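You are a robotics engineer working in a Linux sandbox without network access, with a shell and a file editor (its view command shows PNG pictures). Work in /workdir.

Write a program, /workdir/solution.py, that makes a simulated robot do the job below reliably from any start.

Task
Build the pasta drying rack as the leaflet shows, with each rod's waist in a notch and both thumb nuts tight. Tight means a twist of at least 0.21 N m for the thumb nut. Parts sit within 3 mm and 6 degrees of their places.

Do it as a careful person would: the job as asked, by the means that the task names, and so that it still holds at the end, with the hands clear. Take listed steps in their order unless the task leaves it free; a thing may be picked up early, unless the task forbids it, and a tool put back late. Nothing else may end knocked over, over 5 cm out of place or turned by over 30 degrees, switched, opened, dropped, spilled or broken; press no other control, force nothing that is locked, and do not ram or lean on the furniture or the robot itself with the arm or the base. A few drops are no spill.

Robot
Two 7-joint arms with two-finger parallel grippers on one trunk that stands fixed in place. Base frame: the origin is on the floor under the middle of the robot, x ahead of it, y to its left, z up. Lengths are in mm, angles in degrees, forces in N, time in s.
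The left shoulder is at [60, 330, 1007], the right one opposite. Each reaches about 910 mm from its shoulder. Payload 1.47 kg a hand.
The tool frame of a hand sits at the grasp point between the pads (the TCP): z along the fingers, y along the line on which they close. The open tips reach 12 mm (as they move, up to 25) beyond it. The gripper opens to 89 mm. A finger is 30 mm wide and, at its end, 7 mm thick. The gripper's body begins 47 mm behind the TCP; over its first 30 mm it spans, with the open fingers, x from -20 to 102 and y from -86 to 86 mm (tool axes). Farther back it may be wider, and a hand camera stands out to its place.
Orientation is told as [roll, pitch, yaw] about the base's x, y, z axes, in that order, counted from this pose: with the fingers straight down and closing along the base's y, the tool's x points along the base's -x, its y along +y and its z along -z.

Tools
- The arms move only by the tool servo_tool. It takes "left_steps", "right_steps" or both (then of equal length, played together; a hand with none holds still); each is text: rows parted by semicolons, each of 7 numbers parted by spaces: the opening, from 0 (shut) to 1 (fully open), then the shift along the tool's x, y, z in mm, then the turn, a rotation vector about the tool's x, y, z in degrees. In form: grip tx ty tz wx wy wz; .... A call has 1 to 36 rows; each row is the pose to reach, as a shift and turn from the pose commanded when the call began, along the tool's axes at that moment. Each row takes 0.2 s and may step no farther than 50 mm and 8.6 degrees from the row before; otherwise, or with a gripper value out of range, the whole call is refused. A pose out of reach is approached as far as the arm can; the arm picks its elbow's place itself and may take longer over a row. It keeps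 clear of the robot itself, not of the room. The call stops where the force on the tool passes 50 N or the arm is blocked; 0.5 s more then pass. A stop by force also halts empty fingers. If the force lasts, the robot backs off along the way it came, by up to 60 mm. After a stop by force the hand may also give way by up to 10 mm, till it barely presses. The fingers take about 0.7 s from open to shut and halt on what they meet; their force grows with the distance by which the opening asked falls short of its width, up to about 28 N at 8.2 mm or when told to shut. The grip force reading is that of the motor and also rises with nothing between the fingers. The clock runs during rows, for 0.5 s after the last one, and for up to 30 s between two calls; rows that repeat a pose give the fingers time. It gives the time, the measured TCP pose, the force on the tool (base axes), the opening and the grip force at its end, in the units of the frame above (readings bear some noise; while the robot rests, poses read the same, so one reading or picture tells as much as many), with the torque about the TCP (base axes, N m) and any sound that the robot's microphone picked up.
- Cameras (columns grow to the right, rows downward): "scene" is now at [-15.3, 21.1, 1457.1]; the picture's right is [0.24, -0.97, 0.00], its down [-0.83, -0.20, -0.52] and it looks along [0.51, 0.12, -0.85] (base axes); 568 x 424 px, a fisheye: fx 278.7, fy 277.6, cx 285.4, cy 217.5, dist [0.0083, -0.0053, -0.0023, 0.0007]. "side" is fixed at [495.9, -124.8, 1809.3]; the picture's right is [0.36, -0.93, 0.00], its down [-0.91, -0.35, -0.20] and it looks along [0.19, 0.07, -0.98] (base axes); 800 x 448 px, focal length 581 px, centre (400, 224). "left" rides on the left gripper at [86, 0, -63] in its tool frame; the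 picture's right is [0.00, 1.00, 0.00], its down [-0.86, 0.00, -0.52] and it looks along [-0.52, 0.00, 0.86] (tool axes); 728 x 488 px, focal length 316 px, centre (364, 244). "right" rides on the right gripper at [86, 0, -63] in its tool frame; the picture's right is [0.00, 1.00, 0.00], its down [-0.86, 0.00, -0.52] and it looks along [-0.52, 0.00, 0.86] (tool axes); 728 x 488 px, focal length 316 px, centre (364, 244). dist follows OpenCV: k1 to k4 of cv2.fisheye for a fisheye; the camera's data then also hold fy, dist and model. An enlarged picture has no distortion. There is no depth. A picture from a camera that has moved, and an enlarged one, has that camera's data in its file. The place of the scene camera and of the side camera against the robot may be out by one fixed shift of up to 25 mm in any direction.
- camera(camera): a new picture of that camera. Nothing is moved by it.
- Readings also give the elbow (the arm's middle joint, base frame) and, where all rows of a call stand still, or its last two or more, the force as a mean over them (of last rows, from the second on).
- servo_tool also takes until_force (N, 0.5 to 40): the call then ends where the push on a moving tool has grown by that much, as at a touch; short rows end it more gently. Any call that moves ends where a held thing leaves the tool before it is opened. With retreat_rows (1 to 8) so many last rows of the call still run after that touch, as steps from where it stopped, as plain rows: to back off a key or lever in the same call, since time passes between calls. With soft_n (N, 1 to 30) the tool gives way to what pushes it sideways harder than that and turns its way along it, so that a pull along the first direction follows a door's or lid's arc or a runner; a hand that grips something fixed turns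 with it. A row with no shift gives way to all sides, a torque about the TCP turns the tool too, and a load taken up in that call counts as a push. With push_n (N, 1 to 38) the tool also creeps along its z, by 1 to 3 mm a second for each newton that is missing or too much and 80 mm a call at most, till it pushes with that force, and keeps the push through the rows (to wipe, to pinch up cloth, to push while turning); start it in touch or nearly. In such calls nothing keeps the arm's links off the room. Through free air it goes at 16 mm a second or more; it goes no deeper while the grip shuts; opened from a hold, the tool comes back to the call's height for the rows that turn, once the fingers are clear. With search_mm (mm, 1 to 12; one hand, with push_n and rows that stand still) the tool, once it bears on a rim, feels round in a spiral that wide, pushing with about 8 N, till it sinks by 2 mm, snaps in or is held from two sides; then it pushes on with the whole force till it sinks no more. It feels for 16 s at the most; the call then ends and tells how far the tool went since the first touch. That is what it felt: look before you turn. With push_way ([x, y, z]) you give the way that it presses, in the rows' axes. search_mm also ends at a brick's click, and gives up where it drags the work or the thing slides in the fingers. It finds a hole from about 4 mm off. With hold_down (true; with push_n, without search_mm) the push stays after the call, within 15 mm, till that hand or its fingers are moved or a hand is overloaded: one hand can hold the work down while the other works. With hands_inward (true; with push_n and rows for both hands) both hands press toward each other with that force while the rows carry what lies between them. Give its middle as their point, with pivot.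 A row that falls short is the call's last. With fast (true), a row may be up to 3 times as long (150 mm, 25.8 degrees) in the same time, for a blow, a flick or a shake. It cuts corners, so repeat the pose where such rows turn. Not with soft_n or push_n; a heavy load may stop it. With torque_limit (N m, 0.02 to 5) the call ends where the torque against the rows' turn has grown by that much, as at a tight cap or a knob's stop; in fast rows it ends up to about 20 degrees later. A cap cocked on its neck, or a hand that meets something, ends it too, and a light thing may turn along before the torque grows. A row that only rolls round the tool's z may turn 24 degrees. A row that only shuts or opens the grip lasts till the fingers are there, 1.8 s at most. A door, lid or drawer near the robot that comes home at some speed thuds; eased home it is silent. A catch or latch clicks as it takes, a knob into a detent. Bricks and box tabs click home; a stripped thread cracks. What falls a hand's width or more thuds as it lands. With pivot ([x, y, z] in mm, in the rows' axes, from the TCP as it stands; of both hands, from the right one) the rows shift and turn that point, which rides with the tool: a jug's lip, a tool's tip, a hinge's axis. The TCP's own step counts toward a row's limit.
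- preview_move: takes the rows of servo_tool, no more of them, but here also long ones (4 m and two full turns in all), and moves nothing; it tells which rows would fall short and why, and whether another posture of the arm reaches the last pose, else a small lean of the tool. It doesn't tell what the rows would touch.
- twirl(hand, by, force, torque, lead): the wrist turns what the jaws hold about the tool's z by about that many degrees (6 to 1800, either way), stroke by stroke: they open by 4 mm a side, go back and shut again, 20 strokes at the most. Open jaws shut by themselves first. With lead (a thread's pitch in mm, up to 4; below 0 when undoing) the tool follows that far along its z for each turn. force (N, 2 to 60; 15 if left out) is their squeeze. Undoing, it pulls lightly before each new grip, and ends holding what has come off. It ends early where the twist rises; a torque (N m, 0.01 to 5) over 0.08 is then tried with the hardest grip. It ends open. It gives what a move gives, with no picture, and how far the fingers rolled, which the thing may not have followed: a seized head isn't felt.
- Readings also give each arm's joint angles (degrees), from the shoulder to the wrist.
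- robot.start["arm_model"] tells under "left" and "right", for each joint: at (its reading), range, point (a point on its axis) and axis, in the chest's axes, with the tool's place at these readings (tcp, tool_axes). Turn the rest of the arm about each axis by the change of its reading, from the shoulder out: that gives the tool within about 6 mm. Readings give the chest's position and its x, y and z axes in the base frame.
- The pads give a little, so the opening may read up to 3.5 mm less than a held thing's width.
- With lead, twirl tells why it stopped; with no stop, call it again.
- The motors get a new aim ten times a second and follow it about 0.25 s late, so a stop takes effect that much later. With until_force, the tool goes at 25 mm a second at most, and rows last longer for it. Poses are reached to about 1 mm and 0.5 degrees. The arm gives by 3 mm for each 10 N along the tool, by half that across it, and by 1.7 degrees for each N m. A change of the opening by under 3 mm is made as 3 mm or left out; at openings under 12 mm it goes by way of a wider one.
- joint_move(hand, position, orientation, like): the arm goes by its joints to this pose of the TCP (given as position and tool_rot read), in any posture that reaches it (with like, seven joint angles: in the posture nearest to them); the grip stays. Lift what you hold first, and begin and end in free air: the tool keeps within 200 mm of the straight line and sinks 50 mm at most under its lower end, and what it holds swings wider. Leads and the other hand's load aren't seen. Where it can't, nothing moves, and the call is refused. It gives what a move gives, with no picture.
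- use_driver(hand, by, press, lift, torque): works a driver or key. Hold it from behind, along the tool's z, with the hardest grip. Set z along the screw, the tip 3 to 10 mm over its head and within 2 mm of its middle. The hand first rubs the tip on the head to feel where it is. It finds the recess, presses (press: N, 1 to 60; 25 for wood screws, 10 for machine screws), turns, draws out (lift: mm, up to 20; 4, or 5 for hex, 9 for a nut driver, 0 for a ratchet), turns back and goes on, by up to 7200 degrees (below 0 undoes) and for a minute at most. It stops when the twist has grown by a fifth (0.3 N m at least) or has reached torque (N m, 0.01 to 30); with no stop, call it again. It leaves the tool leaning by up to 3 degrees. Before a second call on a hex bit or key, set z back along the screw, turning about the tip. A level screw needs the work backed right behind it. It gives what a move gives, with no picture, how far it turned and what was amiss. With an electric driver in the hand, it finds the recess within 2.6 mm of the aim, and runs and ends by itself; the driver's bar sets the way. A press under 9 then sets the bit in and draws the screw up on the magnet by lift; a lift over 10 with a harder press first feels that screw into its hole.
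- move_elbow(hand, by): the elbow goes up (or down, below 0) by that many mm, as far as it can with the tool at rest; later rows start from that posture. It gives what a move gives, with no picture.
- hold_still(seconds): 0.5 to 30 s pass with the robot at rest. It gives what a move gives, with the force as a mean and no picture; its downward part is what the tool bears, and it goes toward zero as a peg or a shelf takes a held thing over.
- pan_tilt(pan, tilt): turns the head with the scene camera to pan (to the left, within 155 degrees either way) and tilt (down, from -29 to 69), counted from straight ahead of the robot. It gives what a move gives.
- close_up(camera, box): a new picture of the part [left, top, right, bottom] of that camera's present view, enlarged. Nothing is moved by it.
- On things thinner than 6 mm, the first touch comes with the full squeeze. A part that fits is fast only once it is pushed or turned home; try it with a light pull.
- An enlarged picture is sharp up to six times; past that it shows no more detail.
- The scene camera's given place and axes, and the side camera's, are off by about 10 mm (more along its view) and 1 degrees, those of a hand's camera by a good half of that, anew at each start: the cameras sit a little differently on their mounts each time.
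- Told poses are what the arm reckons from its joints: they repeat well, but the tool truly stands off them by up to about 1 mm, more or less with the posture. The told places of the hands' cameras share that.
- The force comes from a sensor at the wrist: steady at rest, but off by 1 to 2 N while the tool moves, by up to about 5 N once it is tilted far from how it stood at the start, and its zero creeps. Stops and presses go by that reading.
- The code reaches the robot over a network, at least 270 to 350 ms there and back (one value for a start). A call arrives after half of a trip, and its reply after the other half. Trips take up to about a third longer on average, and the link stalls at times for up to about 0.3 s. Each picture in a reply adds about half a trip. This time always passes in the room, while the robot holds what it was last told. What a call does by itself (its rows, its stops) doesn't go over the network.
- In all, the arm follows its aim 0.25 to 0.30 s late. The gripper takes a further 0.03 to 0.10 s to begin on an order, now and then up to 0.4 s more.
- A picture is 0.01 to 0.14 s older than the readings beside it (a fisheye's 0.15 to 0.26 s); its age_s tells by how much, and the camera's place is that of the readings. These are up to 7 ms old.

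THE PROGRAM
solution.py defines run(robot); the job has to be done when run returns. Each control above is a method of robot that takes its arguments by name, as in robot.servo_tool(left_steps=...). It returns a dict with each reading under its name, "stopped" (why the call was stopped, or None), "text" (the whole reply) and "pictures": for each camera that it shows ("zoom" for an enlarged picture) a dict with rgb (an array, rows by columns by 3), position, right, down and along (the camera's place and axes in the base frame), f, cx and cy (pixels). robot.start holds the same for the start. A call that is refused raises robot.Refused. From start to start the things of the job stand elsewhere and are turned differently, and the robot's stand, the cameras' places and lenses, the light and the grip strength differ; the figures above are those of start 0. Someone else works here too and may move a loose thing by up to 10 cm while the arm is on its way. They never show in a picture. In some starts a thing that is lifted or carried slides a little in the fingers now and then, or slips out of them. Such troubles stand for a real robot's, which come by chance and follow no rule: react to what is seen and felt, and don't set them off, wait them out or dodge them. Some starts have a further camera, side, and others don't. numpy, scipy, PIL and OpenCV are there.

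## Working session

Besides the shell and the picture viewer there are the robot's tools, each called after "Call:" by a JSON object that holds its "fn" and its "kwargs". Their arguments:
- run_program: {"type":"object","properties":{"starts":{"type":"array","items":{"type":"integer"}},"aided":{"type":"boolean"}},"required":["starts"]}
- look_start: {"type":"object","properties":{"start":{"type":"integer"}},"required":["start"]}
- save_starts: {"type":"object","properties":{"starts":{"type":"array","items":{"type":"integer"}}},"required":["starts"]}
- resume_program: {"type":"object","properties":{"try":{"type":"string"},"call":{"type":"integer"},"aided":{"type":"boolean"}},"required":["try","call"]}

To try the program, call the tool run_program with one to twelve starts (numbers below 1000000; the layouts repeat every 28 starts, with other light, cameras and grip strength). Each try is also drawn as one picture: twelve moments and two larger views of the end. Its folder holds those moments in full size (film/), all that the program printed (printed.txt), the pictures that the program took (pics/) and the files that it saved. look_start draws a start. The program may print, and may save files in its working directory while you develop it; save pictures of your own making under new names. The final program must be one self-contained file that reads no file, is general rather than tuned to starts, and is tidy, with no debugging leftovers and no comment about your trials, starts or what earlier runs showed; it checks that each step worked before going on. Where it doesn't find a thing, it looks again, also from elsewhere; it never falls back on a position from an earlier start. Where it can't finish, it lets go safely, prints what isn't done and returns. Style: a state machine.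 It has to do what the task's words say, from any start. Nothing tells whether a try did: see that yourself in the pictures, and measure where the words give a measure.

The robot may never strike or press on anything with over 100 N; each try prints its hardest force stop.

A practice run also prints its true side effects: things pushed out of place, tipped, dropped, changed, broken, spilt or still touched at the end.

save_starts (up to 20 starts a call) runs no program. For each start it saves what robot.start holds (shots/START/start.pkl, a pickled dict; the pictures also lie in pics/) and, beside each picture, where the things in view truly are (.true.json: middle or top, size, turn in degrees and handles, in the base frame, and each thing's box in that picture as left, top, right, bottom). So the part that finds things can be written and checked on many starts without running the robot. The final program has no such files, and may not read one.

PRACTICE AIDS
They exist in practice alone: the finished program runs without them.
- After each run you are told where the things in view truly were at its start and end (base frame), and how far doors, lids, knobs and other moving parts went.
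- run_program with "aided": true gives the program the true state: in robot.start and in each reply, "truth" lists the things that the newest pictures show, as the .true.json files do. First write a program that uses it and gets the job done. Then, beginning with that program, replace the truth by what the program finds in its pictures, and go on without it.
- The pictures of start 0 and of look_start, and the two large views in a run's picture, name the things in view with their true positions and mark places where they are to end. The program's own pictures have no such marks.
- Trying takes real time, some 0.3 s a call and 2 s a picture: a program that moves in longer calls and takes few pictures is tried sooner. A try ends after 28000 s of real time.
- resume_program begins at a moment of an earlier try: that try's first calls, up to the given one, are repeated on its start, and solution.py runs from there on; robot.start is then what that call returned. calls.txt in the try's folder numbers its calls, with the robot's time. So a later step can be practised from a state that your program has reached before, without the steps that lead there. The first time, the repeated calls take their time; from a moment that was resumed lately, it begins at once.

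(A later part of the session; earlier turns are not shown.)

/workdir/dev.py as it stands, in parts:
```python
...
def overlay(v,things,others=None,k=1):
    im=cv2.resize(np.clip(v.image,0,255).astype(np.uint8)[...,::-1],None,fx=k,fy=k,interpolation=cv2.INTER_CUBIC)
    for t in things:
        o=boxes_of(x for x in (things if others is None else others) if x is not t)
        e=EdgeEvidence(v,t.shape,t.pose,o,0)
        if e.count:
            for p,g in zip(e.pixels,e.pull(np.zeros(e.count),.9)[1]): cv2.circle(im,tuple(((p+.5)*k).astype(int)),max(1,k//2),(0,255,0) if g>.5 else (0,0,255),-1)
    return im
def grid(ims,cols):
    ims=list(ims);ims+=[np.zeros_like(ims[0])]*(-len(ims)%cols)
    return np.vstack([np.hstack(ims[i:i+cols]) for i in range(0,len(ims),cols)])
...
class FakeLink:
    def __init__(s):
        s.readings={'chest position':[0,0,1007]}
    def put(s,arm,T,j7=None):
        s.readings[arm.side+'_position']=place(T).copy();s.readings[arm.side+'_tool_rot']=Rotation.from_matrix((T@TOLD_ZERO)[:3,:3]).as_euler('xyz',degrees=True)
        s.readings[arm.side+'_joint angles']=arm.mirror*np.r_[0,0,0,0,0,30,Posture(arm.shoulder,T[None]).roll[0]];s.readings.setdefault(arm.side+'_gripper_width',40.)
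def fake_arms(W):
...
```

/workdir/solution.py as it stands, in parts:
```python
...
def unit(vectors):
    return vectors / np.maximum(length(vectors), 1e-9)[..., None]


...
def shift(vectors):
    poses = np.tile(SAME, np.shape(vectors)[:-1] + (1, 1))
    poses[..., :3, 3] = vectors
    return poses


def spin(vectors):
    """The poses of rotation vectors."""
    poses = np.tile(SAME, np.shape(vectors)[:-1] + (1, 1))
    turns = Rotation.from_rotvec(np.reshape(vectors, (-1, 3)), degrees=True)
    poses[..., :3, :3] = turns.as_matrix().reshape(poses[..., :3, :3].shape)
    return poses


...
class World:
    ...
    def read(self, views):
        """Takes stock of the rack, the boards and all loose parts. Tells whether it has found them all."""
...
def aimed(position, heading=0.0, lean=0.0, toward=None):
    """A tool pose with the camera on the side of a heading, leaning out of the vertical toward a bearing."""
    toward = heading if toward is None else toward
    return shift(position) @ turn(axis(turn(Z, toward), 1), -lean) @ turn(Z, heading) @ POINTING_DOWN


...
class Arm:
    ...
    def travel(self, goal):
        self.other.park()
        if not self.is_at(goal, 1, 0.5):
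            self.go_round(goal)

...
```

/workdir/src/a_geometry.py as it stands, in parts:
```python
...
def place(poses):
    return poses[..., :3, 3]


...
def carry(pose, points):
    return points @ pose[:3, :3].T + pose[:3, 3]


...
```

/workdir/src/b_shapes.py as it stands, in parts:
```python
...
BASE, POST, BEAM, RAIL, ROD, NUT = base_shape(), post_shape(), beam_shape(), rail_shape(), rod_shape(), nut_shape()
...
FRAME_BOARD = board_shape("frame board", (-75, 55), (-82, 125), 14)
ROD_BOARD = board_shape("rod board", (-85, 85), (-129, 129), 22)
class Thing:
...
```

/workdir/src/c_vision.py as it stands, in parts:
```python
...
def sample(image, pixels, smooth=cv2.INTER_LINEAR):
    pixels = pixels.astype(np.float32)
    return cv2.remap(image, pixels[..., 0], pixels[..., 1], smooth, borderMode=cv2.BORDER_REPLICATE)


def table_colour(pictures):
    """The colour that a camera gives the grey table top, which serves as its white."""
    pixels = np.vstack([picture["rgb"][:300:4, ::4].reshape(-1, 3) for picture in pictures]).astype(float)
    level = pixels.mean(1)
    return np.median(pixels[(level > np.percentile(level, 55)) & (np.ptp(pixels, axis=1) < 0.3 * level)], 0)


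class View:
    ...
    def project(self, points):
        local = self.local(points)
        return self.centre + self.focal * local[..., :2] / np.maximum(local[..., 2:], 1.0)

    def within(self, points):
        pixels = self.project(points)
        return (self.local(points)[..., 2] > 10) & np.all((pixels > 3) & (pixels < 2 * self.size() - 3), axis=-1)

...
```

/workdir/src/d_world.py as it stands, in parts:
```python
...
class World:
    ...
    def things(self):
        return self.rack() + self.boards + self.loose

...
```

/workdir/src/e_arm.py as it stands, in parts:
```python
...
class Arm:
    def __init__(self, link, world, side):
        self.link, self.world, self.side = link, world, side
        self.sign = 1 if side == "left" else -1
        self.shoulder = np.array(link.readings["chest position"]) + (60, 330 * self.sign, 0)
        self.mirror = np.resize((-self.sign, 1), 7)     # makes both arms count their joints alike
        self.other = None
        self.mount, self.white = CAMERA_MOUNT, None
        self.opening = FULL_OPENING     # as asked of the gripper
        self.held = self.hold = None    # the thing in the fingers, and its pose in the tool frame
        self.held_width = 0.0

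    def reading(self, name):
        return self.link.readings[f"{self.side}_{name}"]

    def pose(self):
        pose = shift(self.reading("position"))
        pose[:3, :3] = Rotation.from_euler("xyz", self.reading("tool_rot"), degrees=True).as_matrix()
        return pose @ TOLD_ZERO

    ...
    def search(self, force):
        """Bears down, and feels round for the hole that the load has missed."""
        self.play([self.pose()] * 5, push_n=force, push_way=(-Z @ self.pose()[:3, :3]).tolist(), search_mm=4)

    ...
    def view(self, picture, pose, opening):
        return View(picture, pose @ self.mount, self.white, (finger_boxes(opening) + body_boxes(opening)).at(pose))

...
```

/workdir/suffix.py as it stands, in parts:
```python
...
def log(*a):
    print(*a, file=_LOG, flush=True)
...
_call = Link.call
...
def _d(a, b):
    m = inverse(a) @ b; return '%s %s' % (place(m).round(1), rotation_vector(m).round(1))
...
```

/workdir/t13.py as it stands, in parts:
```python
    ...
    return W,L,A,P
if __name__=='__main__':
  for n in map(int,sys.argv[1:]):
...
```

```bash
cd /workdir && cat > vv.py <<'EOF'
# python3 vv.py run n1 n2 ... : overlay of the believed world on saved views
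from dev import *
_S = {s.name: s for s in (BASE, POST, BEAM, RAIL, ROD, NUT, FRAME_BOARD, ROD_BOARD)}
def load(run,n):
    d=pickle.load(open(glob.glob(f'/workdir/runs/{run}*')[0]+'/v%04d.pkl'%n,'rb'))
    st=d['state'];W=World();mk=lambda t:t and Thing(_S[t[0]],t[1])
    W.base,W.boards,W.loose=mk(st['base']),[mk(t) for t in st['boards']],[mk(t) for t in st['loose']]
    for s,(t,tight) in zip(W.slots,st['slots']): s.thing,s.tight=mk(t),tight
    L=FakeLink();L.readings=st['readings'];A=[Arm(L,W,s) for s in('right','left')];A[0].other,A[1].other=A[1],A[0]
    for a,e in zip(A,st['arms']):
        a.mount,a.white,a.opening,a.hold,a.held_width=e['mount'],e['white'],e['opening'],e['hold'],e['held_width']
        a.held=None if e['held'] is None else W.loose[e['held']]
    a=A[d['side']=='left'];pic=dict(d['pic'],rgb=cv2.imdecode(d['pic']['rgb'],1)[...,::-1].copy())
    if a.white is None: a.white=table_colour([pic])
    v=a.view(pic,a.pose(),a.reading('gripper_width'))
    return v,W,a,d
if __name__=='__main__':
    ims=[]
    for n in map(int,sys.argv[2:]):
        v,W,a,d=load(sys.argv[1],n)
        im=overlay(v,W.things());cv2.putText(im,str(n),(5,20),0,.6,(255,255,0),2);ims.append(im)
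    cv2.imwrite('/workdir/v/o.png',grid(ims,min(2,len(ims))))
EOF
grep picture runs/011_start2/log.txt | awk '{print $1}' | tr '\n' ' '
```

```text
#6 #10 #14 #20 #24 #30 #34 #45 #49 #53 #59 #63 #69 #73 #84 #88 #92 #98 #102 #108 #112 #123 #127 #131 #135 #139 #145 #149 #155 #159 #170 #174 #180 #183 #194 #199 #204 #210 #218 #222 #227 #230 #247 #251 #255 #261 #269 #273 #278 #281 #298 #302 #306 #317 #321 #325 #331 #335 #343 #346 #357 #365 #369 #374 #377 #394 #398 #402 #408 #412 #421 #424 
```

```bash
cd /workdir && python3 vv.py 011 194 199 204 255
```

```text
(no output)
```

View /workdir/v/o.png

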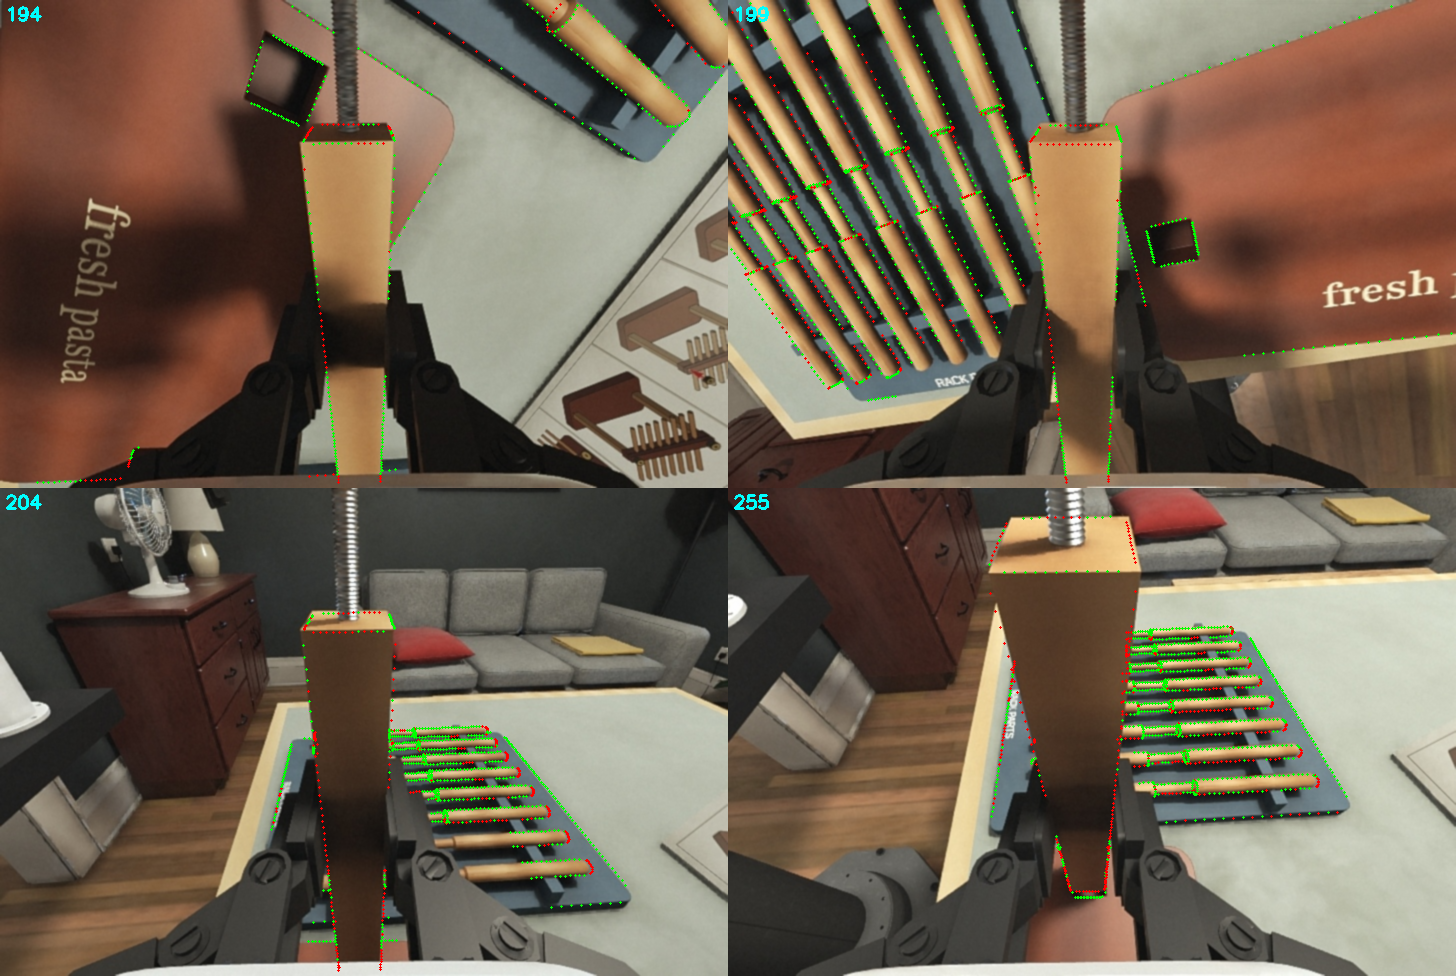

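```bash
cd /workdir && cat > t14.py <<'EOF'
from vv import *
for n in (194,199,204,255,306):
    v,W,a,d=load('011',n)
    t=a.held
    pts=carry(t.pose,np.array([(x,0,0) for x in range(-90,100,20)]))
    px=v.project(pts);ok=v.within(pts)
    c=sample(v.image,px[ok][None])[0];sh=c/a.white;r,g,b=np.log(sh+.04).T
    print(n,'level',sh.mean(1).round(2),'\n  warm',(r-b).round(2),'\n  hue',((g-b)/(r-b)).round(2))
EOF
python3 t14.py; sed -n '383,450p' runs/011_start2/log.txt | cut -c1-200 | grep -v "like 0\.\|picture"
```

```text
194 level [0.71 0.75 0.75 0.73 0.69 0.13 0.13 0.58 0.79 0.82] 
  warm [0.57 0.71 0.69 0.68 0.71 0.31 0.29 0.7  0.64 0.61] 
  hue [0.49 0.55 0.53 0.52 0.5  0.35 0.34 0.47 0.53 0.52]
199 level [0.79 0.64 0.4  0.38 0.37 0.34 0.69 0.75 0.8  0.85] 
  warm [0.52 0.69 0.58 0.56 0.53 0.6  0.66 0.69 0.69 0.66] 
  hue [0.47 0.48 0.43 0.45 0.41 0.48 0.46 0.49 0.52 0.52]
204 level [0.91 0.26 0.27 0.26 0.22 0.15 0.16 0.26 0.31 0.32] 
  warm [0.02 0.65 0.61 0.61 0.55 0.35 0.32 0.54 0.6  0.58] 
  hue [-3.07  0.36  0.36  0.39  0.36  0.38  0.36  0.37  0.41  0.4 ]
255 level [0.3  0.29 0.28 0.23 0.17 0.19 0.27 0.29 0.37 0.36] 
  warm [0.61 0.61 0.59 0.51 0.24 0.31 0.5  0.59 0.65 0.6 ] 
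  hue [0.31 0.36 0.34 0.34 0.05 0.25 0.39 0.38 0.44 0.44]
306 level [0.25 0.25 0.23 0.19 0.14 0.16 0.23 0.27 0.33 0.33] 
  warm [0.66 0.64 0.57 0.44 0.3  0.35 0.52 0.57 0.65 0.59] 
  hue [0.38 0.37 0.34 0.32 0.12 0.29 0.34 0.41 0.43 0.43]
== pick call 369 real 692 right post -> left post g2
  #371 servo r n4  [593.9, -700.9, 841.4] [-0.2, -19.9, -0.5] F [-0.6, -0.1, -0.5] w 38.0 j [-30  33  -8  98  28  36 123] t 638.2   
  #372 servo r n2  [595.4, -699.0, 841.4] [0.4, -19.9, -0.6] F [-0.1, 0.1, 0.1] w 38.0 j [-31  33  -8  98  28  36 123] t 639.5   
  #375 servo r n3  [611.2, -699.9, 797.3] [-0.2, -20.3, -0.3] F [-0.2, 0.4, 0.0] w 38.0 j [-31  40  -6  95  30  32 122] t 642.8   
  #378 servo r n2  [612.2, -699.3, 793.8] [-0.2, -19.8, 0.1] F [-0.3, 0.2, -0.3] w 38.0 j [-30  40  -6  94  29  32 122] t 645.9   
  #379 servo r n2  [612.3, -700.4, 795.2] [0.4, -19.9, -0.6] F [-0.1, 0.1, 0.0] w 38.0 j [-31  40  -6  94  30  33 122] t 647.1   
  #380 servo r n2  [612.4, -699.5, 793.2] [-0.2, -19.9, -0.4] F [-0.1, 0.0, -0.2] w 38.0 j [-30  40  -6  95  30  32 122] t 648.3   
!! SETBACK the right arm does not reach its aim
== recover call 380 real 702 
  #381 servo r n2  [612.5, -699.5, 793.2] [-0.2, -19.9, -0.4] F [0.0, -0.1, -0.1] w 44.1 j [-30  40  -6  94  30  32 122] t 649.8   
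  #382 servo r n7  [588.8, -699.2, 859.3] [-0.2, -19.9, -0.3] F [-0.2, -0.1, -0.3] w 44.1 j [-29  31  -9  99  27  38 124] t 652.0   
== survey call 382 real 705 
  #383 preview right hand would fall short: row 28 (row 28: joint 7 at its end (1 is at the shoulder); short by 2.0 mm and 110.0 degrees; another posture of the arm reaches the last pose)
  #384 preview right hand would fall short: row 29 (row 29: joint 7 at its end (1 is at the shoulder); short by 2.0 mm and 110.0 degrees; another posture of the arm reaches the last pose)
  #385 preview right hand would fall short: row 28, 29 (row 28: joint 7 at its end (1 is at the shoulder); short by 2.0 mm and 110.0 degrees; another posture of the arm reaches the last pose)
  #387 servo r n14  [489.6, -606.0, 975.6] [-16.3, 4.1, 92.9] F [-0.7, -0.1, -0.7] w 44.1 j [-31  -3  -4 124  10  44  46] t 656.9   
  #388 servo r n11  [419.3, -540.5, 1061.2] [-0.1, 14.9, 159.8] F [-0.6, 0.0, -0.1] w 44.1 j [-26 -24  -5 129   1  60 -11] t 659.9   
  #389 joint r n1  [420.7, -539.5, 1059.8] [-0.1, 14.9, 159.7] F [-0.4, 0.1, 0.1] w 44.1 j [-26 -24  -5 129   1  60 -11] t 661.0   
  #391 servo r n7  [584.2, -617.4, 994.0] [0.1, 31.0, -179.7] F [-0.1, 0.2, 0.0] w 44.1 j [-21   8 -12 113  31  36 -54] t 663.5   
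  #392 servo r n2  [583.9, -617.1, 994.1] [0.1, 31.0, -179.8] F [0.0, 0.0, 0.0] w 88.5 j [-21   8 -12 113  31  36 -54] t 665.1   
  #396 servo r n7  [643.7, -395.7, 993.7] [0.2, 31.0, -179.7] F [-0.3, -0.1, -0.3] w 88.5 j [ -5   3  -2 121   9  25 -14] t 669.7   
  #400 servo r n7  [583.9, -176.7, 994.2] [-0.3, 31.2, 179.9] F [0.0, 0.1, -0.2] w 88.5 j [  6  -4  12 128 -19  27  33] t 674.0   
  #404 servo r n12  [418.8, -539.6, 1061.1] [0.2, 14.9, 159.8] F [-0.3, 0.3, -0.1] w 88.5 j [ -9 -26 -19 129  -8  60  -4] t 679.5   
  #406 servo l n9  [573.8, 295.7, 991.8] [0.2, 30.8, -179.9] F [1.0, -0.3, -0.6] w 88.9 j [ -1 -10   5 136  -3  23   7] t 683.2   
  #410 servo l n8  [634.0, 53.5, 991.9] [-0.4, 31.2, 179.8] F [0.8, -0.2, -1.2] w 88.9 j [ 12  15  19 105 -33  38  51] t 687.7   
== choose call 412 real 756 
== pick call 412 real 756 right post -> left post g3
  #414 servo l n15  [420.6, 539.2, 1059.0] [0.1, 14.8, -160.2] F [0.2, 0.0, -0.7] w 88.9 j [-12 -25 -16 129  -5  60  -6] t 707.7   
  #416 servo r n17  [515.9, -547.3, 887.1] [-3.3, -18.2, -108.3] F [-0.5, 0.1, -0.2] w 88.5 j [ -1  15 -19 114 -16  56 -81] t 712.2   
  #417 servo r n5  [537.9, -549.5, 845.2] [-15.4, -18.1, -84.9] F [-0.5, 0.3, 0.1] w 88.5 j [ -3  26 -15 106 -18  59 -99] t 714.1   
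  #418 servo r n2  [538.1, -549.8, 845.7] [-15.4, -18.2, -85.0] F [-0.5, 0.3, 0.0] w 37.6 j [ -3  26 -15 106 -18  59 -99] t 715.7   
  #419 servo r n2  [538.1, -549.5, 845.7] [-15.6, -17.9, -84.9] F [-0.5, 0.3, 0.1] w 37.6 j [ -3  26 -15 106 -18  59 -99] t 717.0   
  #422 servo r n5  [517.9, -567.0, 772.9] [-13.0, -24.7, -84.4] F [-0.5, 1.5, 2.7] w 37.6 j [ -1  30 -19 116 -28  42 -88] t 720.6   
  #425 servo r n2  [521.0, -570.1, 770.8] [-12.3, -21.0, -85.1] F [2.3, 1.9, 8.1] w 38.4 j [ -4  30 -16 114 -24  43 -93] t 723.7   
  #426 servo r n2  [520.8, -570.0, 770.9] [-12.8, -21.1, -85.2] F [6.3, 3.0, 14.2] w 39.1 j [ -4  30 -16 114 -24  43 -93] t 724.9   
  #427 servo r n2  [520.5, -570.3, 770.7] [-12.6, -20.8, -85.2] F [9.3, 2.8, 18.1] w 39.5 j [ -5  30 -16 114 -23  43 -94] t 726.1   
!! SETBACK the right arm does not reach its aim
== finish call 427 real 789 
```

```bash
cd /workdir && sed -n '34,46p;79,92p;124,142p' runs/011_start2/log.txt | cut -c1-200 | grep -v "picture"; grep -n -B3 -A22 "lean\b\|42" old/e3.py | sed -n 1,60p
```

```text
== draw_base call 24 real 45 
  #26 servo l n15  [420.6, 538.8, 1061.3] [0.0, 15.1, -160.0] F [0.2, -0.5, -0.3] w 88.9 j [-23 -24  -7 129   0  60 -10] t 53.3   
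  #28 servo r n13  [685.6, -176.6, 938.4] [0.3, 15.0, 160.2] F [0.0, -0.2, -0.1] w 88.9 j [ 11  27   6  90 -15  53  45] t 57.1   
  #32 servo r n4  [645.1, -283.1, 911.7] [0.3, 15.0, 160.2] F [0.0, 0.0, 0.0] w 88.9 j [  2  17   4 109 -12  41  35] t 61.1   
    rack [('base', [0.6, -0.1, -0.7])] like [0.95] base [ 732.8 -200.5  754.7] 89.39 tips []
  #36 servo r n7  [836.3, -201.7, 821.9] [0.1, 26.3, 179.5] F [0.3, -0.2, 0.0] w 88.9 j [  6  58   6  62 -17  35  21] t 66.0   
  #37 servo r n12 {'until_force': 5} [835.5, -201.1, 775.5] [0.0, 25.8, 179.5] F [0.1, -0.2, 0.0] w 88.9 j [  7  63   6  61 -17  32  21] t 69.2   
  #38 servo r n4  [822.6, -201.8, 775.5] [0.0, 25.8, 179.5] F [0.3, -0.1, 0.1] w 88.9 j [  7  60   5  67 -17  29  22] t 70.8   
  #39 servo r n21  [698.0, -200.3, 782.7] [-0.4, 15.2, 178.8] F [5.5, -0.7, 9.6] w 90.4 j [  6  39   7  98 -15  29  24] t 75.9   
  #40 servo r n2  [706.6, -198.5, 782.7] [-0.1, 14.1, 178.9] F [-1.4, -0.1, 3.2] w 89.7 j [  6  41   8  94 -15  32  23] t 77.5 stopped in row 2 (right hand): the held thing left the tool; the commande
!! SETBACK the right arm was stopped: stopped in row 2 (right hand): the held thing left the tool; the commanded pose is now the measured one
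== draw_base call 63 real 122 
  #65 servo l n15  [423.0, 540.0, 1060.5] [-0.1, 15.1, -160.5] F [-0.2, -0.4, -0.5] w 88.9 j [-21 -24  -9 129  -1  60 -10] t 124.0   
  #67 servo r n13  [670.4, -178.6, 936.3] [0.0, 15.0, 160.2] F [0.3, 0.0, 0.2] w 88.9 j [  0  25  19  94 -22  52  49] t 127.7   
  #71 servo r n4  [629.0, -284.6, 911.6] [-0.1, 15.1, 160.1] F [-0.4, -0.4, -0.1] w 88.9 j [-10  14  17 114 -17  40  38] t 131.5   
    rack [('base', [0.1, -0.3, -0.8])] like [0.95] base [ 716.6 -200.8  754.6] 88.89 tips []
  #75 servo r n7  [819.1, -202.4, 819.7] [-0.1, 25.7, 178.8] F [0.1, -0.3, -0.3] w 88.9 j [  0  56  16  68 -30  34  29] t 136.0   
  #76 servo r n11 {'until_force': 5} [820.4, -202.5, 776.6] [-0.1, 26.2, 178.9] F [0.2, -0.3, -0.1] w 88.9 j [  1  60  14  68 -31  30  30] t 139.1   
  #77 servo r n4  [805.7, -202.6, 775.4] [-0.1, 26.2, 178.9] F [0.1, -0.5, 0.0] w 88.9 j [  1  57  13  74 -32  27  32] t 140.8   
  #78 servo r n21  [698.1, -201.9, 782.9] [0.2, 14.8, 178.6] F [5.6, -0.4, 9.3] w 90.1 j [ -4  41  19  96 -29  32  33] t 145.8   
  #79 servo r n2  [706.9, -200.4, 781.3] [0.2, 13.8, 178.9] F [-6.7, -0.4, 12.8] w 91.2 j [ -4  44  19  93 -28  35  31] t 147.1   
  #80 servo r n3  [707.5, -202.8, 822.3] [0.3, 13.8, 178.8] F [-0.2, -0.6, 0.0] w 88.9 j [ -5  39  21  93 -26  39  30] t 148.2 stopped in row 3 (right hand): the held thing left the tool; the commande
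!! SETBACK the right arm was stopped: stopped in row 3 (right hand): the held thing left the tool; the commanded pose is now the measured one
== draw_base call 102 real 193 
  #104 servo l n15  [419.8, 539.0, 1061.1] [0.0, 14.9, -160.0] F [0.4, -0.7, -0.6] w 88.9 j [-18 -24 -12 129  -3  60  -8] t 192.4   
  #106 servo r n13  [646.5, -179.7, 934.9] [0.0, 14.8, 160.0] F [-0.4, -0.2, -0.2] w 88.9 j [-18  24  41 100 -32  53  56] t 196.3   
  #110 servo r n4  [604.5, -285.4, 911.3] [-0.2, 14.8, 160.0] F [-0.1, 0.1, 0.1] w 88.9 j [-33  13  41 118 -23  40  42] t 200.2   
    rack [('base', [0.0, -0.3, -0.9])] like [0.95] base [ 692.5 -201.   754.4] 89.3 tips []
  #114 servo r n7  [796.5, -201.5, 820.4] [0.3, 25.8, 179.5] F [0.0, -0.3, 0.1] w 88.9 j [-10  54  30  76 -47  36  39] t 205.0   
  #115 servo r n12 {'until_force': 5} [795.3, -201.9, 776.0] [-0.3, 26.3, 179.3] F [-0.1, -0.3, 0.3] w 88.9 j [ -9  58  28  76 -51  31  42] t 208.2   
  #116 servo r n4  [782.0, -202.5, 775.5] [0.2, 25.8, 179.1] F [0.2, 0.0, 0.2] w 88.9 j [-10  56  27  80 -52  30  44] t 209.9   
  #117 servo r n21  [697.2, -200.5, 780.8] [-0.8, 19.1, 179.2] F [8.6, 1.5, 6.0] w 89.7 j [-15  44  31  99 -48  30  45] t 214.9   
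  #118 servo r n2  [707.5, -202.8, 773.5] [-0.4, 18.2, 179.1] F [2.0, -1.1, 2.0] w 89.3 j [-16  47  32  96 -48  32  44] t 216.2   
  #119 servo r n4  [706.8, -201.6, 822.7] [-0.2, 18.1, 179.3] F [-0.1, -0.2, 0.0] w 88.9 j [-18  42  35  96 -44  37  40] t 217.8   
  #121 servo r n6  [541.3, -195.4, 932.9] [-0.2, 18.2, 179.3] F [0.0, -0.7, 0.1] w 88.9 j [-38  -4  54 132  -3  33  20] t 220.2   
  #125 servo r n4  [636.3, -260.9, 906.3] [-0.2, 18.0, 179.3] F [-0.2, -0.4, 0.0] w 88.9 j [-38  20  48 115 -29  36  28] t 223.9   
    rack [('base', [11.8, 1.2, -0.2])] like [0.96] base [ 613.8 -199.8  754.2] 84.38 tips []
!! SETBACK the base did not come along
18-    h='right'
19-    g.jm('left',[450,350,1050],tool(0,0))
20-    g.jm(h,[600,-150,950],tool(0,0))
21:    R=tool(0,42); 
22-    edge=np.array([837,-49,768.])
23-    tcp=edge-R@np.array([-15,0,-2.])+[0,0,2]
24-    g.jm(h,tcp+[12,0,50],R)
25-    g.move(h,tcp+[12,0,0],R,until_force=5)
26-    rel(g,h,[-160,0,0],n=20)
27-    rel(g,h,[30,0,40],n=3)
28-    T=show(g,'pasta rack base')
29-    b=[t for t in T if t['name']=='pasta rack base'][0]
30-    c=np.array(b['centre']);yaw=b['yaw']+90
31-    for y,sg in ((-358,1),(-408,-1)):
32-        g.jm(h,[700,y,850],tool(0,0))
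33-        g.move(h,[700,y,783],tool(0,0),grip=.45)
34-        g.move(h,grip=0,hold=4)
35-        g.move(h,[680,y,930],tool(0,0))
36-        m=c+rot(Z,yaw)@np.array([0,118*sg,0]);R=tool(90+yaw,90)
37-        p=m-R@np.array([0,0,12.]);p[2]=768+115.5+40
38-        g.move(h,p,R);g.move(h,p,R)
39-        g.shot(h,f'post{sg}')
40-        show(g,'square post')
41-        rel(g,h,[0,0,-35],n=3)
42-        rel(g,h,[0,0,-35],n=10,until_force=6)
43-        rel(g,h,[0,0,0],n=5,push_n=20,push_way=[0,0,-1],search_mm=4)
--
50-    for i,sg in enumerate((1,-1)):
51-        m=c+rot(Z,yaw)@np.array([0,118*sg,0]);m[2]=990
52-        R=tool(0,31);p=m+[0,0,150]-R@np.array([86,0,-63.])
53:        g.jm(h,p,R);g.shot(h,f'top{i}');g.shot(h,f'topz{i}',[304,204,424,284])
54-    print('calls',g.n)
```

```bash
cd /workdir && cat > build.sh <<'EOF'
#!/bin/bash
# build.sh [final] | [EXP=file.py] build.sh dev [RESUME_PKL] [STOP_LAMBDA]
cd /workdir
cat src/[a-h]_*.py > solution.py
if [ "$1" = dev ]; then
  cat suffix.py >> solution.py
  if [ -n "$2" ]; then echo "RESUME = '/workdir/$2'" >> solution.py; else echo "RESUME = None" >> solution.py; fi
  echo "STOP = ${3:-None}" >> solution.py
  if [ -n "$EXP" ]; then cat $EXP >> solution.py; fi
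fi
python3 -c "import ast;ast.parse(open('solution.py').read())" && wc -l solution.py
EOF
cat > x1.py <<'EOF'
def STOP(job,name):
    arm=job.arms[0]
    arm.travel(aimed((640,-200,1000),0,15))
    cmd=aimed((640,-200,1000),0,15)
    rng=np.random.default_rng(1)
    def do(d,n=2,rot=(0,0,0),tag=''):
        nonlocal cmd
        row='1 '+' '.join('%.3f'%v for v in (*d,*rot))
        r=_call(arm.link,'servo_tool',right_steps='; '.join([row]*n))
        cmd=cmd@shift(np.array(d,float))@spin(np.array(rot,float))
        log(tag,np.round(d,1),n,'err',_d(cmd,arm.pose()),r['right_joint angles'])
    do((0,0,0));do((0,0,0))
    _call(arm.link,'hold_still',seconds=2);log('hold',_d(cmd,arm.pose()))
    for size in (0.3,0.3,0.3,0.6,0.6,0.6,1,1,1,2,2,2,5,5,5,20,20,20):
        d=unit(rng.normal(size=3))*size
        do(d);do((0,0,0),tag='   still')
    for k in range(6): do((0,0,2),tag='down')
    for k in range(4): do((0,0,-2),tag='up')
    for k in range(6): do((0,0.5,0),tag='side')
    for k in range(6): do((0,-0.5,0),tag='side')
    return True
EOF
EXP=x1.py ./build.sh dev runs/011_start2/s0024.pkl
```

```text
1959 solution.py
```

Call:
{"fn": "resume_program", "kwargs": {"try": "011", "call": 24, "aided": true}}

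```text
refused: try: one of 003_start4, 004_start0, 005_start0, 006_start0, 007_start0, 008_start0, 009_start0, 010_start2, 010_start18, 010_start4, 010_start8, 011_start2
```

Call:
{"fn": "resume_program", "kwargs": {"try": "011_start2", "call": 24, "aided": true}}

```text
start 2: the program ran to its end; ended at 121 s after 65 calls; force stops 0; side effects: none; picture: runs/012_start2/film.png
truly, at the start (base frame, mm): pasta rack base middle [733.0, -201.0, 754.0], turned -91.0 degrees; square post middle [711.0, -532.0, 771.0], turned -92.0 degrees; square post middle [709.0, -582.0, 771.0], turned -92.0 degrees; notched beam middle [713.0, -420.0, 770.0], turned -2.0 degrees; clamp rail middle [711.0, -478.0, 766.0], turned -2.0 degrees; drying rod middle [698.0, 200.0, 768.0], turned -91.0 degrees; drying rod middle [697.0, 169.0, 768.0], turned -91.0 degrees; drying rod middle [696.0, 138.0, 768.0], turned -91.0 degrees; drying rod middle [695.0, 107.0, 768.0], turned -91.0 degrees; drying rod middle [695.0, 76.0, 768.0], turned -91.0 degrees; drying rod middle [694.0, 45.0, 768.0], turned -91.0 degrees; drying rod middle [693.0, 14.0, 768.0], turned -91.0 degrees; drying rod middle [693.0, -17.0, 768.0], turned -91.0 degrees; thumb nut middle [663.0, -640.0, 760.0], turned -3.0 degrees; thumb nut middle [569.0, -629.0, 760.0], turned 59.0 degrees; rack rod board middle [695.0, 91.0, 754.0], turned -91.0 degrees
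truly, at the end (base frame, mm): pasta rack base middle [733.0, -201.0, 754.0], turned -91.0 degrees; square post middle [711.0, -532.0, 771.0], turned -92.0 degrees; square post middle [709.0, -582.0, 771.0], turned -92.0 degrees; notched beam middle [713.0, -420.0, 770.0], turned -2.0 degrees; clamp rail middle [711.0, -478.0, 766.0], turned -2.0 degrees; drying rod middle [698.0, 200.0, 768.0], turned -91.0 degrees; drying rod middle [697.0, 169.0, 768.0], turned -91.0 degrees; drying rod middle [696.0, 138.0, 768.0], turned -91.0 degrees; drying rod middle [695.0, 107.0, 768.0], turned -91.0 degrees; drying rod middle [695.0, 76.0, 768.0], turned -91.0 degrees; drying rod middle [694.0, 45.0, 768.0], turned -91.0 degrees; drying rod middle [693.0, 14.0, 768.0], turned -91.0 degrees; drying rod middle [693.0, -17.0, 768.0], turned -91.0 degrees; thumb nut middle [663.0, -640.0, 760.0], turned -3.0 degrees; thumb nut middle [569.0, -629.0, 760.0], turned 59.0 degrees; rack rod board middle [695.0, 91.0, 754.0], turned -91.0 degrees
calls 28 real 90
```

```bash
cd /workdir && grep -E "err|hold" runs/012_start2/log.txt | cut -c1-140
```

```text
 [0 0 0] 2 err [ 0.7  0.4 -1.2] [-0.1 -0.   0.1] [9.0, 12.3, 5.2, 100.6, -6.0, 52.7, 17.1]
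 [0 0 0] 2 err [ 0.7  0.4 -1.2] [-0.1 -0.   0.1] [9.0, 12.3, 5.2, 100.6, -6.0, 52.7, 17.1]
hold [ 0.7  0.4 -1.2] [-0.1 -0.   0.1]
 [0.1 0.3 0.1] 2 err [ 0.6  0.1 -1.3] [-0.1 -0.   0.1] [9.0, 12.3, 5.2, 100.6, -6.0, 52.7, 17.1]
   still [0 0 0] 2 err [ 0.6  0.1 -1.3] [-0.1 -0.   0.1] [9.0, 12.3, 5.2, 100.6, -6.0, 52.7, 17.1]
 [-0.2  0.2  0.1] 2 err [ 0.9 -0.  -1.3] [-0.1 -0.   0.1] [9.0, 12.3, 5.2, 100.6, -6.0, 52.7, 17.1]
   still [0 0 0] 2 err [ 0.9 -0.  -1.3] [-0.1 -0.   0.1] [9.0, 12.3, 5.2, 100.6, -6.0, 52.7, 17.1]
 [-0.2  0.2  0.1] 2 err [ 1.  -0.2 -1.5] [-0.1 -0.   0.1] [9.0, 12.3, 5.2, 100.6, -6.0, 52.7, 17.1]
   still [0 0 0] 2 err [ 1.  -0.2 -1.5] [-0.1 -0.   0.1] [9.0, 12.3, 5.2, 100.6, -6.0, 52.7, 17.1]
 [0.3 0.  0.5] 2 err [ 0.8 -0.3 -2. ] [-0.1 -0.   0.1] [9.0, 12.3, 5.2, 100.6, -6.0, 52.7, 17.1]
   still [0 0 0] 2 err [ 0.8 -0.3 -2. ] [-0.1 -0.   0.1] [9.0, 12.3, 5.2, 100.6, -6.0, 52.7, 17.1]
 [-0.5 -0.1 -0.3] 2 err [ 1.2 -0.1 -1.7] [-0.1 -0.   0.1] [9.0, 12.3, 5.2, 100.6, -6.0, 52.7, 17.1]
   still [0 0 0] 2 err [ 1.2 -0.1 -1.7] [-0.1 -0.   0.1] [9.0, 12.3, 5.2, 100.6, -6.0, 52.7, 17.1]
 [ 0.5  0.  -0.3] 2 err [ 0.7 -0.2 -1.4] [-0.1 -0.   0.1] [9.0, 12.3, 5.2, 100.6, -6.0, 52.7, 17.1]
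   still [0 0 0] 2 err [ 0.7 -0.2 -1.4] [-0.1 -0.   0.1] [9.0, 12.3, 5.2, 100.6, -6.0, 52.7, 17.1]
 [-0.9 -0.3  0. ] 2 err [ 0.8 -0.1 -1.6] [-0.1  0.1  0.1] [9.1, 12.1, 5.2, 100.8, -6.0, 52.7, 17.2]
   still [0 0 0] 2 err [ 0.7  0.  -1.5] [-0.1 -0.   0.1] [9.1, 12.1, 5.2, 100.8, -6.0, 52.7, 17.2]
 [-0.2  0.8  0.6] 2 err [ 0.5  0.1 -1.1] [-0.1 -0.   0.1] [9.0, 12.1, 5.1, 101.0, -6.0, 52.5, 17.1]
   still [0 0 0] 2 err [ 0.5 -0.  -1.1] [-0.1 -0.   0.1] [9.0, 12.1, 5.2, 101.0, -6.0, 52.5, 17.1]
 [-0.8 -0.6 -0.1] 2 err [ 1.4  0.5 -1.1] [-0.1 -0.   0.1] [9.0, 12.1, 5.1, 101.0, -6.0, 52.5, 17.1]
   still [0 0 0] 2 err [ 1.4  0.5 -1.1] [-0.1 -0.   0.1] [9.0, 12.1, 5.1, 101.0, -6.0, 52.5, 17.1]
 [-1.6  0.8  0.8] 2 err [ 0.6 -0.4 -1.5] [-0.1 -0.   0.1] [9.0, 11.7, 5.2, 101.7, -6.0, 52.2, 17.2]
   still [0 0 0] 2 err [ 0.8 -0.4 -1.5] [-0.1 -0.   0.1] [9.0, 11.8, 5.2, 101.7, -6.0, 52.2, 17.2]
 [ 1.7 -0.9 -0.3] 2 err [ 0.5 -0.5 -1. ] [-0.1 -0.   0.1] [9.1, 12.1, 5.2, 101.2, -6.1, 52.4, 17.2]
   still [0 0 0] 2 err [ 0.4 -0.4 -1.2] [-0.1 -0.   0.1] [9.1, 12.0, 5.2, 101.2, -6.1, 52.4, 17.2]
 [1.8 0.6 0.6] 2 err [ 1.   0.2 -1. ] [-0.1 -0.   0.1] [9.0, 12.4, 5.1, 100.7, -6.0, 52.5, 17.1]
   still [0 0 0] 2 err [ 1.   0.1 -1.1] [-0.1 -0.   0.1] [9.0, 12.4, 5.1, 100.7, -6.0, 52.5, 17.1]
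 [-1.5 -4.8  0.5] 2 err [ 0.6  0.7 -1.2] [-0.1  0.1  0.1] [9.3, 12.3, 5.3, 101.0, -6.2, 52.3, 17.7]
   still [0 0 0] 2 err [ 0.6  0.8 -1.1] [-0.1 -0.   0.1] [9.3, 12.3, 5.3, 101.0, -6.2, 52.3, 17.7]
 [ 0.4 -4.4 -2.4] 2 err [ 0.2  0.6 -1.3] [-0.1 -0.   0.1] [9.7, 12.4, 5.4, 100.5, -6.4, 52.8, 18.2]
   still [0 0 0] 2 err [ 0.2  0.7 -1.3] [-0.1 -0.   0.1] [9.7, 12.4, 5.4, 100.5, -6.4, 52.8, 18.2]
 [-0.4 -5.  -0.5] 2 err [ 1.2  0.2 -1.3] [-0.1 -0.   0.1] [10.1, 12.7, 5.6, 99.9, -6.6, 53.1, 18.8]
   still [0 0 0] 2 err [ 1.1  0.2 -1.2] [-0.1 -0.   0.1] [10.1, 12.7, 5.6, 100.0, -6.6, 53.1, 18.8]
 [  3.7   1.4 -19.6] 2 err [ 0.7  0.1 -1.2] [-0.1 -0.   0.1] [10.0, 11.6, 5.6, 98.1, -6.3, 56.0, 18.4]
   still [0 0 0] 2 err [ 0.6  0.1 -1. ] [-0.1 -0.   0.1] [10.0, 11.6, 5.6, 98.1, -6.3, 56.0, 18.4]
 [10.6 15.9  5.7] 2 err [ 0.9  0.5 -0.8] [-0.1 -0.   0.1] [8.7, 13.3, 5.0, 96.4, -5.7, 55.9, 16.1]
   still [0 0 0] 2 err [ 0.8  0.3 -1. ] [-0.1 -0.   0.1] [8.7, 13.2, 5.0, 96.5, -5.7, 55.8, 16.2]
 [-13.6  12.1  -8.3] 2 err [ 0.4  0.1 -1.1] [-0.1  0.1  0.1] [7.9, 9.5, 4.7, 100.6, -5.0, 55.3, 15.0]
   still [0 0 0] 2 err [ 0.4  0.1 -1.1] [-0.1 -0.   0.1] [7.9, 9.6, 4.7, 100.6, -5.0, 55.3, 15.0]
down [0 0 2] 2 err [ 0.8  0.4 -1.3] [-0.1 -0.   0.1] [7.9, 9.8, 4.7, 100.6, -5.0, 55.1, 14.9]
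down [0 0 2] 2 err [ 0.2  0.3 -1.2] [-0.1 -0.   0.1] [7.9, 9.8, 4.7, 100.8, -5.0, 54.8, 15.0]
down [0 0 2] 2 err [ 0.8  0.4 -1.3] [-0.1 -0.   0.1] [7.9, 10.1, 4.7, 100.8, -5.1, 54.5, 15.0]
down [0 0 2] 2 err [ 0.2  0.6 -1.2] [-0.1 -0.   0.1] [7.9, 10.1, 4.7, 101.1, -5.1, 54.2, 15.0]
down [0 0 2] 2 err [ 1.2  0.6 -1. ] [-0.1 -0.   0.1] [7.9, 10.4, 4.7, 101.0, -5.1, 54.0, 15.0]
down [0 0 2] 2 err [ 0.3  0.4 -0.7] [-0.1 -0.   0.1] [7.9, 10.5, 4.7, 101.3, -5.2, 53.7, 15.0]
up [ 0  0 -2] 2 err [ 1.1  0.4 -1.2] [-0.1  0.1  0.1] [7.9, 10.4, 4.7, 101.0, -5.1, 54.0, 15.0]
up [ 0  0 -2] 2 err [ 0.8  0.2 -1.3] [-0.1 -0.   0.1] [7.9, 10.2, 4.7, 101.0, -5.1, 54.2, 15.0]
up [ 0  0 -2] 2 err [ 1.1  0.4 -1.1] [-0.1 -0.   0.1] [7.9, 10.2, 4.7, 100.7, -5.1, 54.6, 15.0]
up [ 0  0 -2] 2 err [ 0.4  0.2 -1.6] [-0.1 -0.   0.1] [7.9, 9.8, 4.7, 100.8, -5.0, 54.8, 15.0]
side [0.  0.5 0. ] 2 err [ 0.4 -0.3 -1.4] [-0.1 -0.   0.1] [7.9, 9.9, 4.7, 100.8, -5.0, 54.8, 15.0]
side [0.  0.5 0. ] 2 err [ 0.2  0.4 -1.4] [-0.1 -0.   0.1] [7.8, 9.8, 4.7, 100.9, -5.0, 54.8, 14.9]
side [0.  0.5 0. ] 2 err [ 0.1 -0.2 -1.3] [-0.1 -0.   0.1] [7.8, 9.8, 4.7, 100.9, -5.0, 54.8, 14.9]
side [0.  0.5 0. ] 2 err [ 1.2  0.3 -1. ] [-0.1 -0.   0.1] [7.7, 9.9, 4.6, 100.7, -5.0, 54.8, 14.7]
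side [0.  0.5 0. ] 2 err [ 1.2 -0.3 -1.1] [-0.1 -0.   0.1] [7.7, 9.9, 4.6, 100.7, -5.0, 54.8, 14.7]
side [0.  0.5 0. ] 2 err [ 1.   0.4 -1.3] [-0.1 -0.   0.1] [7.7, 9.8, 4.6, 100.8, -4.9, 54.8, 14.6]
side [ 0.  -0.5  0. ] 2 err [ 0.9  0.8 -1.2] [-0.1 -0.   0.1] [7.7, 9.8, 4.6, 100.8, -4.9, 54.8, 14.6]
side [ 0.  -0.5  0. ] 2 err [ 1.3  0.2 -1.3] [-0.1 -0.   0.1] [7.8, 9.9, 4.6, 100.7, -5.0, 54.8, 14.7]
side [ 0.  -0.5  0. ] 2 err [ 1.2  0.7 -1.4] [-0.1 -0.   0.1] [7.8, 9.9, 4.6, 100.7, -5.0, 54.8, 14.7]
side [ 0.  -0.5  0. ] 2 err [ 1.   0.1 -1.2] [-0.1 -0.   0.1] [7.8, 10.0, 4.7, 100.6, -5.0, 54.8, 14.8]
side [ 0.  -0.5  0. ] 2 err [ 0.3 -0.6 -1.5] [-0.1  0.1  0.1] [7.9, 9.8, 4.7, 100.8, -5.1, 54.8, 15.0]
side [ 0.  -0.5  0. ] 2 err [ 0.2 -0.  -1.3] [-0.1 -0.   0.1] [7.9, 9.8, 4.7, 100.8, -5.0, 54.8, 15.0]
```

```bash
cd /workdir && cat > t15.py <<'EOF'
from dev import *
import re
cmd=aimed((640,-200,1000),0,15);rng=np.random.default_rng(1)
ds=[np.zeros(3)]*2
for size in (0.3,0.3,0.3,0.6,0.6,0.6,1,1,1,2,2,2,5,5,5,20,20,20):
    ds+=[unit(rng.normal(size=3))*size,np.zeros(3)]
ds+=[np.array(d,float) for d in [(0,0,2)]*6+[(0,0,-2)]*4+[(0,.5,0)]*6+[(0,-.5,0)]*6]
L=[l for l in open('runs/012_start2/log.txt') if ' err ' in l]
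for d,l in zip(ds,L):
    e=np.array(re.search(r'err \[(.*?)\]',l).group(1).split(),float)
    cmd=cmd@shift(d);m=cmd@shift(e)
    if d.any():print(place(cmd).round(2),place(m).round(1),(place(m)-place(cmd)).round(1))
EOF
python3 t15.py | tail -32; grep -n "servo" runs/012_start2/log.txt | head -3 | cut -c1-200
```

```text
[ 638.36 -200.47  998.72] [ 639.4 -201.  1000.1] [ 1.1 -0.5  1.4]
[ 637.01 -201.29  997.49] [ 637.2 -200.9  999.1] [0.2 0.4 1.6]
[ 638.62 -200.38  998.24] [ 638.8 -199.9  999.3] [0.2 0.5 1.1]
[ 640.53 -200.95  998.14] [ 641.2 -201.2  999.4] [ 0.7 -0.2  1.2]
[ 639.22 -196.2   997.29] [ 639.5 -196.9  998.6] [ 0.3 -0.7  1.3]
[ 638.97 -191.85  999.74] [ 638.8 -192.4 1001. ] [-0.1 -0.6  1.3]
[ 638.47 -186.89 1000.14] [ 639.3 -187.1 1001.7] [ 0.8 -0.2  1.6]
[ 636.97 -188.26 1020.03] [ 637.3 -188.4 1021.4] [ 0.4 -0.1  1.3]
[ 648.71 -204.21 1017.24] [ 649.4 -204.7 1018.2] [ 0.7 -0.5  1. ]
[ 633.46 -216.33 1021.75] [ 633.6 -216.4 1022.9] [ 0.1 -0.1  1.2]
[ 633.98 -216.33 1019.82] [ 634.4 -216.7 1021.3] [ 0.4 -0.4  1.5]
[ 634.5  -216.33 1017.89] [ 634.4 -216.6 1019.1] [-0.1 -0.3  1.2]
[ 635.02 -216.33 1015.96] [ 635.5 -216.7 1017.4] [ 0.4 -0.4  1.5]
[ 635.53 -216.33 1014.03] [ 635.4 -216.9 1015.2] [-0.1 -0.6  1.2]
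[ 636.05 -216.33 1012.1 ] [ 637.  -216.9 1013.4] [ 0.9 -0.6  1.3]
[ 636.57 -216.33 1010.16] [ 636.7 -216.7 1010.9] [ 0.1 -0.4  0.8]
[ 636.05 -216.33 1012.1 ] [ 636.8 -216.7 1013.5] [ 0.8 -0.4  1.4]
[ 635.53 -216.33 1014.03] [ 636.  -216.5 1015.5] [ 0.4 -0.2  1.5]
[ 635.02 -216.33 1015.96] [ 635.8 -216.7 1017.3] [ 0.8 -0.4  1.3]
[ 634.5  -216.33 1017.89] [ 634.5 -216.5 1019.5] [-0.  -0.2  1.6]
[ 634.5  -216.83 1017.89] [ 634.5 -216.5 1019.3] [0.  0.3 1.5]
[ 634.5  -217.33 1017.89] [ 634.3 -217.7 1019.3] [-0.2 -0.4  1.4]
[ 634.5  -217.83 1017.89] [ 634.3 -217.6 1019.2] [-0.2  0.2  1.3]
[ 634.5  -218.33 1017.89] [ 635.4 -218.6 1019.2] [ 0.9 -0.3  1.3]
[ 634.5  -218.83 1017.89] [ 635.4 -218.5 1019.3] [0.9 0.3 1.4]
[ 634.5  -219.33 1017.89] [ 635.1 -219.7 1019.4] [ 0.6 -0.4  1.5]
[ 634.5  -218.83 1017.89] [ 635.1 -219.6 1019.3] [ 0.6 -0.8  1.4]
[ 634.5  -218.33 1017.89] [ 635.4 -218.5 1019.5] [ 0.9 -0.2  1.6]
[ 634.5  -217.83 1017.89] [ 635.3 -218.5 1019.6] [ 0.8 -0.7  1.7]
[ 634.5  -217.33 1017.89] [ 635.2 -217.4 1019.3] [ 0.7 -0.1  1.4]
[ 634.5  -216.83 1017.89] [ 634.4 -216.2 1019.4] [-0.1  0.6  1.5]
[ 634.5  -216.33 1017.89] [ 634.4 -216.3 1019.2] [-0.1  0.   1.3]
2:  #26 servo l n15  [420.1, 538.7, 1061.4] [-0.2, 15.1, -160.2] F [0.3, -0.7, -0.5] w 88.9 j [-23 -24  -7 129  -1  60 -10] t 39.5   
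3:  #28 servo r n12  [640.6, -200.0, 1001.4] [0.1, 15.0, 179.9] F [-0.2, -0.2, 0.0] w 88.9 j [  9  12   5 100  -6  53  17] t 43.3   
```

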